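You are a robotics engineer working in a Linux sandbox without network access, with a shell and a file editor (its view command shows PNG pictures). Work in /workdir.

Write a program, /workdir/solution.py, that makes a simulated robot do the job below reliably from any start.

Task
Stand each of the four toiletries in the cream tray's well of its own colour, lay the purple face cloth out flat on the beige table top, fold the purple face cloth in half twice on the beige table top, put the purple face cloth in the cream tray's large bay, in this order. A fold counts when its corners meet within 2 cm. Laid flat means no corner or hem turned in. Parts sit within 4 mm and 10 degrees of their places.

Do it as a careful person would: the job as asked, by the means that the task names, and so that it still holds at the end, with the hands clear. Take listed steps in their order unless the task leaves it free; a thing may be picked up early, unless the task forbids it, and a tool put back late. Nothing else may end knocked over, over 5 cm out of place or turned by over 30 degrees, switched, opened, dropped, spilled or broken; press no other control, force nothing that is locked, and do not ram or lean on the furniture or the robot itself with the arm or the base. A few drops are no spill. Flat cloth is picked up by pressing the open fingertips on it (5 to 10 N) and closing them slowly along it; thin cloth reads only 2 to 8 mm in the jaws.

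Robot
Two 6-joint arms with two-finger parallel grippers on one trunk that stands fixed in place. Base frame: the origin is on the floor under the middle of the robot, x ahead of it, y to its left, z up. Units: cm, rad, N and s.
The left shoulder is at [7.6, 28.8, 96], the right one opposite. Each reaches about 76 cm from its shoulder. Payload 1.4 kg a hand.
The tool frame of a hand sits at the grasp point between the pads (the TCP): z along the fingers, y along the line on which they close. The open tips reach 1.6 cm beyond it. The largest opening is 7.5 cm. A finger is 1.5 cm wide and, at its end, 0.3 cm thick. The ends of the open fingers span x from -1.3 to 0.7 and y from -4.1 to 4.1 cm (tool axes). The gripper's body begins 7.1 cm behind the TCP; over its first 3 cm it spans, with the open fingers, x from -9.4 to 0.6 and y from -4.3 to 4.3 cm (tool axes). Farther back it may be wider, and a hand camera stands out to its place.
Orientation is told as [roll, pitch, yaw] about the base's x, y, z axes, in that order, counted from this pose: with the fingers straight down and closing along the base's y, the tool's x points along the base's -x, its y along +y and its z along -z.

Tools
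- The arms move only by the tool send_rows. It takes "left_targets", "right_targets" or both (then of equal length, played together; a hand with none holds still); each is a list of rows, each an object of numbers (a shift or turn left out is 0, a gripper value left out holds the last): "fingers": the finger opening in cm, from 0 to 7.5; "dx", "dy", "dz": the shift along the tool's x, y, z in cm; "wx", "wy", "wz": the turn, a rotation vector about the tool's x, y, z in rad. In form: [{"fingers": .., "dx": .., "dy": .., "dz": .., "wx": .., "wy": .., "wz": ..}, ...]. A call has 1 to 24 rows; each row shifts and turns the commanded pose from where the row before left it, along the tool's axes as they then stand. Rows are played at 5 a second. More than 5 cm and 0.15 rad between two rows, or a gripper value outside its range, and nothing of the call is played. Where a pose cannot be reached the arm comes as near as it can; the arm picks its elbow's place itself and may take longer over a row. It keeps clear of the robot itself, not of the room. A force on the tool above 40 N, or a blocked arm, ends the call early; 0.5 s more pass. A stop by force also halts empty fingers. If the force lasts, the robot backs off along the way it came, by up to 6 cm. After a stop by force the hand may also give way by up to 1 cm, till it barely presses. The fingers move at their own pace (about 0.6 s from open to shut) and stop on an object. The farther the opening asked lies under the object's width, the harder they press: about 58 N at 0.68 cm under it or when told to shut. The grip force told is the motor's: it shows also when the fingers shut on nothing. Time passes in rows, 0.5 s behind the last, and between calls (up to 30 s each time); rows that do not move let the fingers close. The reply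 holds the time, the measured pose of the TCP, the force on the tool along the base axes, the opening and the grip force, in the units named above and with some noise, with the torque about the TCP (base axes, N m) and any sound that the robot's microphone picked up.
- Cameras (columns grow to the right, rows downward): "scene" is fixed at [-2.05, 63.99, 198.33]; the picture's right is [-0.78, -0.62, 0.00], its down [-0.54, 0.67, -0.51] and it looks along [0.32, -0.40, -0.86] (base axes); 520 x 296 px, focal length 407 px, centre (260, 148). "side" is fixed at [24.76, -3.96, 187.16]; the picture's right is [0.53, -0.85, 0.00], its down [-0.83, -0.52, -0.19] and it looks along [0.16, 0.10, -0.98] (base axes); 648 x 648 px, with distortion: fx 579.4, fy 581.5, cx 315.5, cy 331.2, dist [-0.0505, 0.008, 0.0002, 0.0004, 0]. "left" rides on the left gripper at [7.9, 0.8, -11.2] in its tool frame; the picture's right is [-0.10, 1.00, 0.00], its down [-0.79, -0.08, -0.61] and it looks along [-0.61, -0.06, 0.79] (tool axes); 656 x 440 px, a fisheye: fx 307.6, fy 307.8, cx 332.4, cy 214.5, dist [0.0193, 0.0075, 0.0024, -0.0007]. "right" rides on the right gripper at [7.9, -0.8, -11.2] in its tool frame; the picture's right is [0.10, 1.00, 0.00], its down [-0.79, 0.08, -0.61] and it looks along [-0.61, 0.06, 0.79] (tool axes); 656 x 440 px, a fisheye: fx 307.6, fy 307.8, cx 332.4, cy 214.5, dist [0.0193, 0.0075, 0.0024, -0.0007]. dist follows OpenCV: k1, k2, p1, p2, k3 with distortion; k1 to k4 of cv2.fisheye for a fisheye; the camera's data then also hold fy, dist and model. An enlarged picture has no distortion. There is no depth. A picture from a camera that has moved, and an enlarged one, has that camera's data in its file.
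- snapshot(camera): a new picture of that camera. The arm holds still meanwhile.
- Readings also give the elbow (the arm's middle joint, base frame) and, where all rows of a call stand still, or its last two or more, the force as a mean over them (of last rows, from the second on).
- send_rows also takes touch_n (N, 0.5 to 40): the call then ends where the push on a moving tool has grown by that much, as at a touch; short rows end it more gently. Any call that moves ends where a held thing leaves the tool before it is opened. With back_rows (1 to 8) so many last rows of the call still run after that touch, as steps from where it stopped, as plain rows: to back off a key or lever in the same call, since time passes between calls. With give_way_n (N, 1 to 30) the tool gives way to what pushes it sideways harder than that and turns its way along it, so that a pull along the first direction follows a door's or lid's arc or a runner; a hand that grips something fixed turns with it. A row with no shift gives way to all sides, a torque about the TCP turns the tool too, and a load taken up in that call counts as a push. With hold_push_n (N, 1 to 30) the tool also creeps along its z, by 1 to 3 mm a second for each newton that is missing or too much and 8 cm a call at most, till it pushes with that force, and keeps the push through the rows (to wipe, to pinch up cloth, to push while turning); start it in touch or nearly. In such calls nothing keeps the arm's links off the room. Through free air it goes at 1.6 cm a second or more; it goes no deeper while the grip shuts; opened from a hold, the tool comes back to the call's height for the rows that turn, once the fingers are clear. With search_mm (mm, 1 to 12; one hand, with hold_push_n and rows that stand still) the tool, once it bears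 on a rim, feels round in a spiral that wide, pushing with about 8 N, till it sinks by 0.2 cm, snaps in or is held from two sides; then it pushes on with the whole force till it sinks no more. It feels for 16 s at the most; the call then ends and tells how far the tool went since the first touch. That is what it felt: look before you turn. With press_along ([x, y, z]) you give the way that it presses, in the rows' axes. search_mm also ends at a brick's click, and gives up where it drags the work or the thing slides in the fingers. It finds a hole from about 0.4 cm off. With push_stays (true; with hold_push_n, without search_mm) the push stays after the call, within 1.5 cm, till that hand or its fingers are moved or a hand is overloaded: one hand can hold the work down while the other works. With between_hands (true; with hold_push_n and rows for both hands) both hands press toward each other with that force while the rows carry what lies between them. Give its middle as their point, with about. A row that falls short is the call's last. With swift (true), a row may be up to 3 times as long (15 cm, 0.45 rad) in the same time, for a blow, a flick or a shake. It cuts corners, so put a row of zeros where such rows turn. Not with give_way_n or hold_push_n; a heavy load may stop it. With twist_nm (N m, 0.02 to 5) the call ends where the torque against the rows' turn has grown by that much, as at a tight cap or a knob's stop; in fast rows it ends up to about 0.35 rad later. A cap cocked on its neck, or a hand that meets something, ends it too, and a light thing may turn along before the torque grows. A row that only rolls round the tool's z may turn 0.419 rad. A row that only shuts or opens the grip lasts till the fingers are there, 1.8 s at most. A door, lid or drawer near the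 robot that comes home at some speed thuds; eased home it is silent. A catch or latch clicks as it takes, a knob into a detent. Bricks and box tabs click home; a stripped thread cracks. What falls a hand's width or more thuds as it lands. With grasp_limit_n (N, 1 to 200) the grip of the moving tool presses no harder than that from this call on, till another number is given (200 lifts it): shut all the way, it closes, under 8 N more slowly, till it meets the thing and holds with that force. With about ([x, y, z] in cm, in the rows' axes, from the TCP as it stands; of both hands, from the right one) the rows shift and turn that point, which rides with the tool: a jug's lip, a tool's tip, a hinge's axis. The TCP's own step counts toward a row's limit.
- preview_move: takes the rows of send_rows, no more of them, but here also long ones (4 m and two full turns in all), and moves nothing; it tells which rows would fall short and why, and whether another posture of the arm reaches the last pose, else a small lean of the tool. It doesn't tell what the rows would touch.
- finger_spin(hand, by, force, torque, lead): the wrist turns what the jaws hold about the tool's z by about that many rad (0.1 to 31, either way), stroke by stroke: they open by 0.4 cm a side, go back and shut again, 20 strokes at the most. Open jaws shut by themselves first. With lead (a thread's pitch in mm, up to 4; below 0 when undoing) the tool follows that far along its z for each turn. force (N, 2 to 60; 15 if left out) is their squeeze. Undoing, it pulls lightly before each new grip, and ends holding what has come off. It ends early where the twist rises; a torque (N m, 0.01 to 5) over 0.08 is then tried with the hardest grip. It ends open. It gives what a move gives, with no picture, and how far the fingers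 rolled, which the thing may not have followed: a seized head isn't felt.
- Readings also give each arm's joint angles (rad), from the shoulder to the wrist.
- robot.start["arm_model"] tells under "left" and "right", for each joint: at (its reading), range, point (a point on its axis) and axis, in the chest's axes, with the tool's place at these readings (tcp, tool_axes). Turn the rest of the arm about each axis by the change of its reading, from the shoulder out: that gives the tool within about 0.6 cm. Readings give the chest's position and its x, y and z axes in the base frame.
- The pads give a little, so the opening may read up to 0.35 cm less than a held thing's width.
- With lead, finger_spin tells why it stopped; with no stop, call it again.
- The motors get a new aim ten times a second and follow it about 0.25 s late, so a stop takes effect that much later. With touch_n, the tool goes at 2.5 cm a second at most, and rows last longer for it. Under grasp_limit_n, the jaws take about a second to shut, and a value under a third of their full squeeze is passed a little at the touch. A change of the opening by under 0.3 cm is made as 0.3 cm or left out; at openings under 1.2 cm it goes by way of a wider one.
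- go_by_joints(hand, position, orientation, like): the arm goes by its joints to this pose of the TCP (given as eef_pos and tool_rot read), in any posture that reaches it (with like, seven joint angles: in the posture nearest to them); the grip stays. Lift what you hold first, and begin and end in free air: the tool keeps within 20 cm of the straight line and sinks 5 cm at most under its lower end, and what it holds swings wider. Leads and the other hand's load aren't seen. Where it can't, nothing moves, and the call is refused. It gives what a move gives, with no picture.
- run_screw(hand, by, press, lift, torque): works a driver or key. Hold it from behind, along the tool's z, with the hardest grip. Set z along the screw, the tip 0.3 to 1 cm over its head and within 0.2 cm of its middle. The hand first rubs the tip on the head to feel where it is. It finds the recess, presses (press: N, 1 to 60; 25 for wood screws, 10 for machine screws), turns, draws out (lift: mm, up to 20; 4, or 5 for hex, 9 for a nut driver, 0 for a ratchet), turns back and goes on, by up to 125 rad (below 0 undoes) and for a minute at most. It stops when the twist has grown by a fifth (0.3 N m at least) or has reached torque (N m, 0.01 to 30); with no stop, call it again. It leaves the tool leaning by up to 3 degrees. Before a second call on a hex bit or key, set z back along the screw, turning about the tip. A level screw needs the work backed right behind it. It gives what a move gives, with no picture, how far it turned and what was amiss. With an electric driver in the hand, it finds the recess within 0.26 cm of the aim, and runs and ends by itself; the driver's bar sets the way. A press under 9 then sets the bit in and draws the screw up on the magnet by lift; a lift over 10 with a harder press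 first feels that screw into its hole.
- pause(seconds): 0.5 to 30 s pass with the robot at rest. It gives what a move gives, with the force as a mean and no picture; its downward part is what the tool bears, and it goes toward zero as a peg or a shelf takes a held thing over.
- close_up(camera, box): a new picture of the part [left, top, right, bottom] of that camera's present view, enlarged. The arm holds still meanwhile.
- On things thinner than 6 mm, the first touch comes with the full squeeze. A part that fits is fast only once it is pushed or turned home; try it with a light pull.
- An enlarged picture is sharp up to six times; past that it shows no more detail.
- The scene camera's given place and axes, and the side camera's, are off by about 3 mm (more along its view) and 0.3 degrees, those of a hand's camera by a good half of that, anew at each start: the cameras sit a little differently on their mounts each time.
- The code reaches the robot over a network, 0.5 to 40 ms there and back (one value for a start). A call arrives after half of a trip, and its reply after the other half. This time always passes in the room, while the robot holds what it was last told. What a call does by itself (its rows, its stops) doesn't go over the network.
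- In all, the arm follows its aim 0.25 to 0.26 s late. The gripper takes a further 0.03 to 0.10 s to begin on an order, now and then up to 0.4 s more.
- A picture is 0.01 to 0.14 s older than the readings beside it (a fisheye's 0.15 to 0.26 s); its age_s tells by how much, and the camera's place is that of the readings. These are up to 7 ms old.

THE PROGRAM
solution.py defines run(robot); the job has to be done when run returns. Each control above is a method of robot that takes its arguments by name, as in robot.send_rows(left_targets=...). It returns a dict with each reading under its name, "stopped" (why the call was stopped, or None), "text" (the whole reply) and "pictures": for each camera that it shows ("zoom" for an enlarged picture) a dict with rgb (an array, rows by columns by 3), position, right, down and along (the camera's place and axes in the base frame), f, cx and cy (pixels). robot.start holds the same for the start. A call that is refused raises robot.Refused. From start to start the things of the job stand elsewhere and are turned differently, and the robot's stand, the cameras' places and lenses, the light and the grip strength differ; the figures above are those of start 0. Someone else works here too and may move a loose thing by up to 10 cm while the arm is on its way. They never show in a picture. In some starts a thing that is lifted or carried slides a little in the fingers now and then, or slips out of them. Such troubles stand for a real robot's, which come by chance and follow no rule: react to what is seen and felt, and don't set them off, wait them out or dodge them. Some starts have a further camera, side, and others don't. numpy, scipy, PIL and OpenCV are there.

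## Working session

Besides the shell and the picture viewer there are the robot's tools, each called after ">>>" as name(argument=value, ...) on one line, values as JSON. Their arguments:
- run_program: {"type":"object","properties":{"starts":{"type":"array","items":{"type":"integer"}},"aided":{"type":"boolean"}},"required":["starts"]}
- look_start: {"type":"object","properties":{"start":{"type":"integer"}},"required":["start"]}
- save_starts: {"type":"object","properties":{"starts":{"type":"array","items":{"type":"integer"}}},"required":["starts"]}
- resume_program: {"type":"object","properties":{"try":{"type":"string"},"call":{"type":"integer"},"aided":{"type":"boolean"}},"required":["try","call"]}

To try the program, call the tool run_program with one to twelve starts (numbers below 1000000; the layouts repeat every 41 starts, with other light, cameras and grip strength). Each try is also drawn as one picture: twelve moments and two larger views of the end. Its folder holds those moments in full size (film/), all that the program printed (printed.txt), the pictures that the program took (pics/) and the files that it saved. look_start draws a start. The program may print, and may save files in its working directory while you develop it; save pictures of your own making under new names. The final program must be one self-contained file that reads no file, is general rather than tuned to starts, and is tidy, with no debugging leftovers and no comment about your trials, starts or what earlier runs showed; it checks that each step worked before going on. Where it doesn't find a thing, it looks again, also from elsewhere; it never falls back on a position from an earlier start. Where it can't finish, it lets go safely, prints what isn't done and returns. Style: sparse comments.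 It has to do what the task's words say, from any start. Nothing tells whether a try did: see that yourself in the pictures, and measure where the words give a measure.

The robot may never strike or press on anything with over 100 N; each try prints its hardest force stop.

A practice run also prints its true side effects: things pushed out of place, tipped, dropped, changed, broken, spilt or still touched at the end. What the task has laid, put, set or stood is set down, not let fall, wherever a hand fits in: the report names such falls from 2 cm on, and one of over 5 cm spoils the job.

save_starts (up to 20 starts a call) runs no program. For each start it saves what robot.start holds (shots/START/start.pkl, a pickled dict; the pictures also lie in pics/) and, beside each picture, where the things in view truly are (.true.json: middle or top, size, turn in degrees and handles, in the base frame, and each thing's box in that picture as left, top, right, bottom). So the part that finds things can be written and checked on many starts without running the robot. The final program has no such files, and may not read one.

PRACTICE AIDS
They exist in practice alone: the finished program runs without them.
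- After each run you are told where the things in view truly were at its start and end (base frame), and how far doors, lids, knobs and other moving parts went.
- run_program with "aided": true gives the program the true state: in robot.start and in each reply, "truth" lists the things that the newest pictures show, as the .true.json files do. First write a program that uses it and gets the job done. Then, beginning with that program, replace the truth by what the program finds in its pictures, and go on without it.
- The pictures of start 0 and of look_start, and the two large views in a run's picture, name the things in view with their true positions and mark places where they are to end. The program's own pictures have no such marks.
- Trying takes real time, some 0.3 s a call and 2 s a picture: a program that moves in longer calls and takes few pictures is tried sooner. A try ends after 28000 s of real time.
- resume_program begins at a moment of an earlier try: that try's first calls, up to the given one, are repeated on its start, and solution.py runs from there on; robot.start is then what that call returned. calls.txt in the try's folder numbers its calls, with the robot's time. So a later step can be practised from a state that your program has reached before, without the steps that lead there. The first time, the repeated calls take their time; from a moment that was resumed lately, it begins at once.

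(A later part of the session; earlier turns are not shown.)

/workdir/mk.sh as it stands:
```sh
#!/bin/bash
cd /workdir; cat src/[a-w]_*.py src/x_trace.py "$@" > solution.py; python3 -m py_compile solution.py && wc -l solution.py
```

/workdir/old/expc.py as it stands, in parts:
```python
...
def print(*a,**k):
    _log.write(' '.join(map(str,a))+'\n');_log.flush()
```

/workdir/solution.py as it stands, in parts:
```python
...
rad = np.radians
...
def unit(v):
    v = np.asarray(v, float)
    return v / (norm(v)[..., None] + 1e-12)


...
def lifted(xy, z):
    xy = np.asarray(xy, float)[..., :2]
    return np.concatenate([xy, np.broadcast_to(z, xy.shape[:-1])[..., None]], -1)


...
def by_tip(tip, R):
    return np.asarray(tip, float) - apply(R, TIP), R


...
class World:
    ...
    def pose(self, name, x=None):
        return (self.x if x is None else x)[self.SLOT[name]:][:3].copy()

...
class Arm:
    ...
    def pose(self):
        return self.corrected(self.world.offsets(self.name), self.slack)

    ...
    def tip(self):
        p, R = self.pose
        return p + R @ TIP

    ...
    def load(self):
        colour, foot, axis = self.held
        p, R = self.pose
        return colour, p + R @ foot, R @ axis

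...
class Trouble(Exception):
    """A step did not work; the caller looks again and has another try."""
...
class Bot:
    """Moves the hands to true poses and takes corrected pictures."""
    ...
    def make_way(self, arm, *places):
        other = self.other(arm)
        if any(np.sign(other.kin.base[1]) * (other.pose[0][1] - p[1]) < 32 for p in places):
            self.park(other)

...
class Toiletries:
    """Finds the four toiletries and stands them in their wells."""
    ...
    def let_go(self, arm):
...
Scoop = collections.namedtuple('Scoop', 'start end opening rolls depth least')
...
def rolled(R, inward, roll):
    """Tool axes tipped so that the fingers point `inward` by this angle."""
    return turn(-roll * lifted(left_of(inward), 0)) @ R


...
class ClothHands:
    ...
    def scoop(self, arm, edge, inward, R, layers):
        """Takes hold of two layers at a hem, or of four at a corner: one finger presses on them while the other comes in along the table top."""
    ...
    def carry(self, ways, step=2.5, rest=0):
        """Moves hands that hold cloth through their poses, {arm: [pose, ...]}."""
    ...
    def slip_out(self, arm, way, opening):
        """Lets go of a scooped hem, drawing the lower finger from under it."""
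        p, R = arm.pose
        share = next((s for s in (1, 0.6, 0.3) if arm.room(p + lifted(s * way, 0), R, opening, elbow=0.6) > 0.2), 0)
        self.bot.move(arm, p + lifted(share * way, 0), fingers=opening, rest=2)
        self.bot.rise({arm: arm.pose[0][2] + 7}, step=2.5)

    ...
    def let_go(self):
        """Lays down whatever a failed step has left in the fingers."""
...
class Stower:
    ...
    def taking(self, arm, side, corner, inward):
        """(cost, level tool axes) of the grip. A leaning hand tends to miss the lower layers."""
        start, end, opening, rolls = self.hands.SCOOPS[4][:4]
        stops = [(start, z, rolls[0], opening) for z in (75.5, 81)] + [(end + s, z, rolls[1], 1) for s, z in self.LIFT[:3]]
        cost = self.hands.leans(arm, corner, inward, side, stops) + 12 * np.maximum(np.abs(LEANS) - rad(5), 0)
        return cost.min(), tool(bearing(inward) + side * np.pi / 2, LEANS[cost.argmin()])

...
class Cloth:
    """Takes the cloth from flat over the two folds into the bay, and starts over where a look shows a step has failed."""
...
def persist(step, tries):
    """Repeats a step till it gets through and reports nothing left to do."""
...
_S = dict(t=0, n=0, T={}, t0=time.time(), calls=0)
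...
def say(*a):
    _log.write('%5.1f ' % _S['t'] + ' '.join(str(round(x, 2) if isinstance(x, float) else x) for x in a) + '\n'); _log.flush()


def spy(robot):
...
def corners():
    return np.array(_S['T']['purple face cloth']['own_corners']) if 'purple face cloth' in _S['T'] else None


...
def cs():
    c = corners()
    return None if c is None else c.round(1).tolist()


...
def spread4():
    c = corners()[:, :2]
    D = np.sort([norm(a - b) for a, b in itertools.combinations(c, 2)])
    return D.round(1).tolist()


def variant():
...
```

```bash
cd /workdir; for r in $(ls runs | grep ^073); do echo $r $(grep -m1 STACK runs/$r/log.txt | cut -c1-20) $(grep -m1 PLAN runs/$r/log.txt | cut -c1-80); done; grep -v "still" runs/076_start446/log.txt | awk '$1>205 && $1<390' | grep -v " look " | cut -c1-230 | head -70
```

```text
073_start334 157.2 STACK E1 area 157.2 PLAN left [1.38, 0.43, 0.83, inf] [33.16 10.18] [ 1. -0.07]
073_start338
073_start339 144.9 STACK E1 area 144.9 PLAN left [inf, 0.45, 0.72, inf] [33.17 -8.4 ] [1. 0.07]
073_start340
073_start356 164.6 STACK C2 area 164.6 PLAN left [0.5, 0.52, 0.69, inf] [33.53 6.06] [ 0.71 -0.71]
073_start357 165.8 STACK C1 area 165.8 PLAN right [inf, 0.98, 0.86, 1.52] [32.76 -0.63] [0.73 0.69]
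073_start359 165.2 STACK C1 area 165.2 PLAN left [inf, 0.39, 0.83, 0.8] [33.49 -6.25] [0.7 0.71]
073_start361 136.3 STACK C2 area 136.3 PLAN left [inf, 0.73, 1.23, 1.23] [33.33 -8.26] [0.71 0.7 ]
073_start362
073_start363
205.7   send 131 [('r', 4, [38.67, -37.99, 81.86], 4.05, [-2.0, 1.0, 0.0])] 
211.0   send 132 [('r', 23, [41.12, -3.13, 84.66], 4.05, [0.0, 1.0, 0.0])] 
211.0  load blue off [-19.61 -25.79] z 77.24 tilt [ 0.37 -0.29] moved [-0.03 -0.26  0.33] share [0.93 1.   0.92 0.  ] true [-19.51 -25.76] [77.1, 88.0] 1
212.7   send 134 [('r', 3, [40.94, -2.8, 81.93], 4.05, [2.0, 1.0, 0.0])] 
214.0   send 135 [('r', 4, [40.9, -2.75, 81.49], 4.05, [1.0, 1.0, 2.0])] 
214.7   send 136 [('r', 1, [40.89, -2.75, 81.54], 4.05, [3.0, 2.0, 1.0])] 
216.0   send 137 [('r', 3, [40.89, -2.74, 81.51], 5.46, [0.0, 0.0, 1.0])] 
217.6   send 138 [('r', 5, [40.78, -2.91, 88.22], 5.46, [4.0, 3.0, -1.0])] 
217.6 carry 139 blue left [60.75 22.47 74.4 ] [0. 0. 1.] 25.0
222.7   send 140 [('r', 19, [16.47, -46.0, 98.89], 5.46, [2.0, -2.0, 1.0])] 
228.0   send 141 [('l', 23, [41.12, -2.91, 88.82], 6.58, [1.0, -1.0, 1.0])] 
230.3   send 143 [('l', 6, [41.42, -3.03, 81.82], 6.58, [-0.0, -1.0, 2.0])] 
231.2   send 144 [('l', 2, [41.27, -3.08, 81.69], 6.58, [-1.0, -0.0, 0.0])] 
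232.8   send 145 [('l', 4, [41.29, -3.19, 81.69], 4.08, [1.0, -1.0, 0.0])] 
238.5   send 146 [('l', 24, [59.58, 22.84, 84.91], 4.08, [-1.0, -1.0, -2.0])] 
239.2   send 147 [('l', 1, [60.0, 22.75, 85.3], 4.08, [11.0, -1.0, -2.0])] 
240.4   send 148 [('l', 3, [60.48, 22.67, 87.11], 4.08, [-1.0, 0.0, -2.0])] 
241.7  load blue off [-0.03  0.55] z 80.65 tilt [-0.59 -0.5 ] moved [-0.07  0.09  0.23] share [0.87 0.79 0.44 0.  ] true [-1.91  0.34] [80.5, 91.4] 1
246.6   send 152 [('l', 14, [38.51, 30.21, 96.26], 4.08, [-0.0, -0.0, -3.0])] stopped in row 14 (left hand): the arm was blocked; the commanded pose is now the measured one
246.6 TROUBLE 152 stopped on the way: stopped in row 14 (left hand): the arm was blocked; the commanded pose is now the measured one 
250.7   send 153 [('l', 17, [36.09, 3.37, 85.26], 4.08, [-1.0, 0.0, 0.0])] 
250.7  load blue off [-24.5  -18.68] z 77.3 tilt [-0.05 -1.75] moved [ 0.08 -0.04 -0.17] share [0.73 1.   1.   0.  ] true [-24.81 -18.66] [77.3, 88.3] 1
252.5   send 155 [('l', 4, [34.9, 3.2, 82.17], 4.08, [0.0, 0.0, -0.0])] 
253.8   send 156 [('l', 4, [34.96, 3.04, 81.63], 4.08, [0.0, 1.0, 4.0])] 
254.6   send 157 [('l', 1, [34.91, 3.0, 81.67], 4.08, [2.0, -1.0, 2.0])] 
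255.9   send 158 [('l', 3, [35.15, 2.87, 81.74], 5.37, [1.0, -0.0, 1.0])] 
257.4   send 159 [('l', 5, [35.22, 3.06, 88.04], 5.37, [1.0, 1.0, -2.0])] 
257.4 carry 160 blue left [60.8  22.56 74.4 ] [0. 0. 1.] 25.0
259.6   send 161 [('l', 4, [35.21, 3.0, 88.75], 6.58, [0.0, -0.0, 1.0])] 
261.9   send 163 [('l', 6, [35.14, 3.34, 81.94], 6.58, [-0.0, 0.0, 1.0])] 
262.8   send 164 [('l', 2, [35.16, 3.29, 81.82], 6.58, [-1.0, 0.0, 0.0])] 
264.4   send 165 [('l', 4, [35.17, 3.25, 81.65], 4.08, [1.0, -1.0, 0.0])] 
269.3   send 166 [('l', 21, [59.48, 22.57, 84.55], 4.08, [-0.0, 0.0, -1.0])] 
270.8   send 167 [('l', 4, [62.0, 22.49, 91.64], 4.08, [-0.0, -1.0, -0.0])] 
272.2   send 168 [('l', 4, [59.99, 22.71, 85.62], 4.08, [-1.0, -0.0, -2.0])] 
272.2 TROUBLE 168 a hand falls short: None 
277.8   send 169 [('l', 24, [39.16, 3.68, 86.71], 4.08, [1.0, 0.0, -2.0])] 
279.3   send 170 [('l', 5, [34.57, 3.98, 84.03], 4.08, [-3.0, 3.0, -1.0])] 
279.3  load blue off [-26.39 -17.71] z 75.58 tilt [ 0.19 -2.17] moved [ 0.4  -0.18 -0.08] share [0.69 1.   1.   0.  ] true [-26.11 -18.16] [76.1, 87.2] 2
280.8   send 172 [('l', 2, [35.28, 2.76, 82.97], 4.08, [2.0, -2.0, -2.0])] 
282.1   send 173 [('l', 4, [35.36, 2.62, 82.06], 4.08, [0.0, 0.0, 0.0])] 
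282.8   send 174 [('l', 1, [35.73, 2.3, 82.42], 4.08, [-2.0, 2.0, -3.0])] 
284.2   send 175 [('l', 3, [36.02, 1.98, 82.81], 5.37, [-1.0, 1.0, -1.0])] 
285.7   send 176 [('l', 5, [36.18, 2.02, 88.58], 5.37, [-0.0, 1.0, -2.0])] 
285.7 carry 177 blue left [60.81 22.48 74.4 ] [0. 0. 1.] 25.0
287.9   send 178 [('l', 4, [37.04, 1.45, 88.78], 6.58, [-1.0, -0.0, 1.0])] 
290.2   send 180 [('l', 6, [36.69, 1.76, 81.92], 6.58, [-1.0, -1.0, 1.0])] 
291.1   send 181 [('l', 2, [36.73, 1.84, 81.56], 6.58, [-2.0, 1.0, 0.0])] 
292.1   send 182 [('l', 2, [36.73, 1.76, 81.61], 6.58, [-1.0, 1.0, -0.0])] 
293.0   send 183 [('l', 2, [36.92, 1.57, 81.72], 6.58, [0.0, -1.0, -0.0])] 
294.7   send 184 [('l', 4, [36.92, 1.53, 81.73], 4.08, [1.0, -2.0, -0.0])] 
299.7   send 185 [('l', 21, [59.67, 22.51, 84.79], 4.08, [4.0, -0.0, -2.0])] 
301.1   send 186 [('l', 4, [62.39, 22.21, 92.33], 4.08, [1.0, 0.0, 1.0])] 
302.7   send 187 [('l', 4, [59.52, 22.75, 84.12], 4.08, [-0.0, -0.0, -2.0])] 
302.7 TROUBLE 187 a hand falls short: None 
304.5   send 188 [('l', 4, [60.63, 22.56, 85.66], 4.08, [-4.0, 0.0, -4.0])] stopped in row 4 (left hand): the force on the tool changed by as much as was asked; the commanded pose now li
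305.3   send 189 [('l', 1, [60.32, 22.65, 85.4], 4.08, [-6.0, 1.0, -4.0])] 
306.6   send 190 [('l', 3, [61.12, 22.56, 86.59], 5.37, [-5.0, 0.0, -2.0])] 
308.1   send 191 [('l', 5, [59.81, 22.83, 92.48], 5.37, [3.0, -0.0, 1.0])] 
310.3   send 193 [('l', 5, [48.85, 24.21, 98.77], 7.48, [-1.0, 1.0, -0.0])] 
311.6 TROUBLE 196 no toiletry can be reached 
313.7   send 197 [('l', 3, [49.01, 24.15, 98.14], 7.48, [-4.0, 0.0, -2.0])] 
313.7 carry 198 blue left [61.03 22.5  74.4 ] [0. 0. 1.] 30.0
317.9   send 199 [('l', 7, [60.93, 22.58, 89.76], 6.58, [5.0, -1.0, 2.0])] 
320.1   send 201 [('l', 6, [59.97, 22.91, 82.62], 6.58, [-1.0, 0.0, 1.0])] 
321.0   send 202 [('l', 2, [60.18, 23.0, 82.65], 6.58, [-0.0, -0.0, -0.0])] 
321.9   send 203 [('l', 2, [60.29, 23.04, 82.89], 6.58, [0.0, 0.0, -0.0])] 
322.9   send 204 [('l', 2, [60.34, 22.96, 83.0], 6.58, [1.0, 0.0, -0.0])] 
324.4   send 205 [('l', 4, [60.37, 22.92, 83.04], 3.94, [-1.0, -0.0, -0.0])] 
326.1   send 206 [('l', 5, [61.55, 22.66, 85.55], 3.94, [2.0, 0.0, -1.0])] 
```

```bash
cd /workdir && rm -rf view/lock* && cat > src/y_cloth.py <<'E'


SC = dict(A=Scoop(2.7, 4.6, 7.2, rad([17, 24]), 1.0, 0.3), B=Scoop(2.7, 5.4, 7.2, rad([17, 43]), 1.0, 0.3), C=Scoop(2.7, 6.2, 7.2, rad([12, 33]), 0.6, 0.3),
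          D=Scoop(2.7, 6.4, 7.2, rad([17, 24]), 0.7, 0.3), E=Scoop(2.7, 7.4, 7.2, rad([18, 36]), 0.6, 0.3))


def in_tool(arm):
    return ((corners() - arm.tip) @ arm.pose[1] * [1, 1, -1]).round(1).tolist()


def stack_trial(cloth, kind):
    bot, hands, stower = cloth.bot, cloth.hands, cloth.stower
    say('STACK', kind, 'spread', spread4()[-1], cs())
    if kind is None or spread4()[-1] > 6.5:
        return
    sc = hands.SCOOPS[4] = SC[kind]
    mid = np.array(_S['T']['purple face cloth']['centre'][:2])
    inward = unit(mid - corners()[:, :2].mean(0))
    edge = corners()[:, :2].mean(0) - 0.7 * inward
    options = [(*stower.taking(arm, side, edge, inward), arm) for arm, side in itertools.product(bot.arms, (1, -1))]
    cost, R, arm = min(options, key=lambda x: x[0] + 0.3 * (x[2] is bot.right))
    say('PLAN', arm.name, [round(float(x[0]), 2) for x in options], edge, inward)
    if not np.isfinite(cost):
        raise Trouble('no plan')
    bot.make_way(arm, edge)
    hands.scoop(arm, edge, inward, R, 4)
    say(' TOOK', arm.opening, in_tool(arm), 'slid', round(float((np.array(_S['T']['purple face cloth']['centre'][:2]) - mid) @ inward), 1))
    at, R = arm.tip[:2], rolled(R, inward, rad(30))
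    end = np.array([34.5, 8.0]) + 5 * inward
    top = at + 7 * inward
    hands.carry({arm: [by_tip(lifted(at + s * inward, z), R) for s, z in stower.LIFT] + [by_tip(lifted(top + [0, dy], 98), R) for dy in (9, -3)]}, 4.0, 1)
    say(' HUNG', arm.opening, in_tool(arm))
    hands.carry({arm: [by_tip(lifted(end + s * inward, z - 0.4), R) for s, z in stower.LAY]}, 2.0, 1)
    hands.slip_out(arm, -3.5 * inward, 5.0)


def run(robot):
    spy(robot)
    k = variant()
    say('VARIANT', k)
    try:
        bot = Bot(robot)
        toiletries = Toiletries(bot)
        persist(toiletries.survey, 3)
        bot.world.berth = 0.5
        cloth = Cloth(bot, np.median(toiletries.cloth, 0) if len(toiletries.cloth) else None)
        cloth.tray.slides = 9
        real, places = cloth.even, cloth.folder.fold_places
        cloth.even = lambda o: real(o) or True
        cloth.folder.fold_places = lambda y, dy: [p for p in places(y, dy) if p[2] == 1]
        while _S['t'] < (220 if cloth.folds else 170) and cloth.folds < 2:
            persist(cloth.step, 1)
        if cloth.folds == 2:
            for j in range(9):
                if _S['t'] < 262:
                    persist(lambda: stack_trial(cloth, 'BCEDA'[(j + k) % 5]), 1)
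                    cloth.hands.let_go()
            stack_trial(cloth, None)
        cloth.hands.let_go()
    except Exception:
        print(traceback.format_exc()[-600:])
    print(_S['t'], _S['calls'], round(time.time() - _S['t0']))
E
./mk.sh src/y_cloth.py && python3 dev/undef.py solution.py; grep -h "HUNG" runs/073_start356/log.txt | head -2 | cut -c1-400; grep -B3 -A12 -m1 "STACK" runs/073_start356/log.txt | cut -c1-200;  python3 - <<'E'
import pickle,glob
d=pickle.load(open(sorted(glob.glob('/workdir/runs/073_start356/o*.pkl'))[-3],'rb'));print(d['T'],d['centre'])
E
python3 dev/story.py 073_start334 073_start356 073_start361 073_start339 073_start357 073_start359 | cut -c1-330
```

```text
2928 solution.py
undefined set()
unused ['_', '__init__', 'revive', 'sc', 'zoom_dump']
unknown attrs set()
  local unused trace {'reply'}
  local unused stack_trial {'sc'}
179.9  HUNG view 32 [[-1.1, -0.3, 0.3], [-2.7, 0.4, 3.3], [-0.9, 0.2, 1.0], [-0.6, 0.3, 0.5]] {'centre': [43.2, -3.5, 90.2], 'corners': [[48.8, -6.0, 83.0], [48.1, 3.8, 91.9], [35.3, -4.8, 88.3], [35.1, -7.5, 88.3]]}
204.8  HUNG view 36 [[-0.5, -0.1, -0.2], [-2.2, -0.2, 2.9], [-0.6, 0.6, 1.2], [-0.1, 0.6, 0.3]] {'centre': [42.8, -3.8, 89.4], 'corners': [[46.7, 3.7, 90.3], [43.0, 5.6, 86.5], [34.8, -7.9, 88.6], [43.2, -8.3, 85.1]]}
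164.6  look 29 left [45, 38] {'kit'} kit [46.93 28.85  4.89] red [ 36.83 -38.02   0.05] sl [ 0.1 -0.   0.   0.1  0.  -0. ] real 416
164.6  look 30 right [51] {'kit'} kit [46.97 28.83  4.89] red [ 36.83 -38.07   0.05] sl [ 0.2 -0.1 -0.   0.1  0.  -0. ] real 418
164.6 OUTLINE 12 seen 1.0 area 0.28 open 0.27 [[33.6, 5.1, 74.5], [32.7, 4.7, 76.2], [33.7, 5.8, 75.7], [33.6, 6.2, 75.0]] call 95
164.6 STACK C2 area 0.28 L1 [33.6, 5.1, 74.5] L2..4 [[0.0, 1.1, 75.0], [0.1, 0.7, 75.7], [-0.9, -0.4, 76.2]] spread 1.7
164.6 PLAN left [0.5, 0.52, 0.69, inf] [33.53  6.06] [ 0.71 -0.71]
168.2   send 96 [('r', 12, [16.34, -46.17, 99.01], 7.47, [2.0, -1.0, 1.0])] 
171.2   send 97 [('l', 12, [35.13, 4.27, 82.9], 7.48, [0.0, 0.0, 2.0])] 
171.2  look 31 left [39] {'kit'} kit [46.91 28.82  4.89] red [ 36.84 -38.07   0.05] sl [ 0.   0.   0.   0.   0.  -0.1] real 428
172.3   send 99 [('l', 2, [34.76, 4.7, 80.59], 6.97, [-2.0, 0.0, 1.0])] 
173.9   send 100 [('l', 5, [34.99, 4.46, 76.61], 6.97, [1.0, 0.0, 9.0])] 
176.6   send 101 [('l', 11, [37.37, 2.14, 76.22], 0.82, [-3.0, 2.0, 7.0])] 
176.6  SCOOP [('l', 0.82, 6.5, 45, 0, [-3.0, 2.0, 7.0])] [[37.1, 1.6, 75.3], [35.5, 2.3, 78.2], [37.3, 2.2, 75.9], [37.6, 2.3, 75.4]]
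179.9   send 102 [('l', 14, [42.19, -2.6, 98.1], 0.79, [-2.0, 1.0, -1.0])] 
179.9  look 32 left [45, 41, 36] {'kit'} kit [46.88 28.83  4.89] red [ 36.84 -38.08   0.05] sl [-0.  -0.  -0.   0.   0.1 -0. ] real 471
179.9  HUNG view 32 [[-1.1, -0.3, 0.3], [-2.7, 0.4, 3.3], [-0.9, 0.2, 1.0], [-0.6, 0.3, 0.5]] {'centre': [43.2, -3.5, 90.2], 'corners': [[48.8, -6.0, 83.0], [48.1, 3.8, 91.9], [35.3, -4.8, 88.3], [35.
183.8   send 104 [('l', 16, [38.08, 1.54, 77.46], 0.79, [-0.0, -0.0, 2.0])] 
{'name': 'purple face cloth', 'centre': [41.4, -3.7, 75.6], 'corners': [[50.1, -8.6, 75.9], [44.6, 5.4, 75.2], [33.5, 0.4, 74.8], [36.0, -12.0, 75.8]], 'top_z': 77.4, 'own_corners': [[36.2, 2.0, 74.5], [33.5, 0.4, 74.8], [34.5, 2.2, 75.3], [35.4, 1.9, 75.2]], 'lies_open': 0.24} [42.69933573 -3.65517403]
start334 |20 o1:0.36 f0/N Pr0.14 T(the cloth has left the fingers) |47 o4:0.36 f0/N Pr0.45 |75 o6:0.57 f0/N Pl0.39,r0.36 sprF |99 o9:0.99 f0/0 Pl0.42,r0.59 |130 o10:0.52 f1/1 [[-0.6,0.8],[-1.5,0.9]] even(15.6,1.04) Sr0.73 L15.57 Sl0.84 Sl0.81 Sl0.84 Sl0.87 Sl0.81 

start356 |21 o1:0.34 f0/N Pr0.0 Pr0.32 |53 o4:0.7 f0/N Pl0.38,r0.39 sprF |79 o7:0.91 f0/N Pl0.26,r0.38 sprT |105 o10:1.0 f0/0 Pl0.65,r0.42 |136 o11:0.51 f1/1 [[0.1,1.1],[0.2,0.9]] even(14.55,1.19) Sr0.61 L14.99 Sl0.82 Sl0.81 Sl1.22 Sl0.75 Sl0.81 

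start361 |20 o1:0.33 f0/N Pl0.26,r0.53 sprF |51 o4:0.83 f0/N Pl0.23,r0.36 sprT |77 o7:1.0 f0/0 Pl0.64,r0.75 |108 o8:0.52 f1/1 [[1.2,-0.0],[0.2,-0.4]] even(14.8,0.26) Sl0.86 L15.19 Sl0.36 Sl0.65 Sl1.51 Sl0.85 Sl0.74 Sl0.87 

start339 |20 o1:0.38 f0/N Pr0.0 Pr0.74 |59 o4:0.49 f0/N Pl0.48,r0.38 sprF |89 o7:0.99 f0/0 Pl0.36,r0.5 |115 o8:0.53 f1/1 [[-1.7,-1.2],[-0.7,-0.9]] even(15.76,1.23) Sl0.67 L16.19 L15.36 Sl0.79 Sl0.77 T(no plan) Sl0.62 Sl0.89 Sl0.86 

start357 |21 o1:0.35 f0/N Pl0.35 |48 o3:0.54 f0/N Pl0.38,r0.56 sprF |78 o6:0.94 f0/N Pl0.38,r0.24 sprT |106 o9:1.0 f0/0 Pl0.7,r0.38 |135 o10:0.51 f1/1 [[-0.5,-0.9],[0.6,-0.8]] even(15.28,1.0) Sl0.45 L15.05 Sr0.73 Sr1.01 Sl1.29 Sr0.53 

start359 |20 o1:0.37 f0/N Pl0.43,r0.47 sprF |53 o4:0.86 f0/N Pl0.39,r0.62 sprF |79 o7:0.9 f0/N Pl0.31,r0.39 sprT |105 o10:1.0 f0/0 Pl0.62,r0.47 |136 o11:0.52 f1/1 [[1.9,-0.5],[1.1,-0.6]] even(15.02,0.25) Sl0.62 L15.52 Sl0.62 Sl0.7 Sl0.16 T(the fingers did not get all layers) T(no plan) T(no plan) Sl0.23 T(the fingers did not get
```

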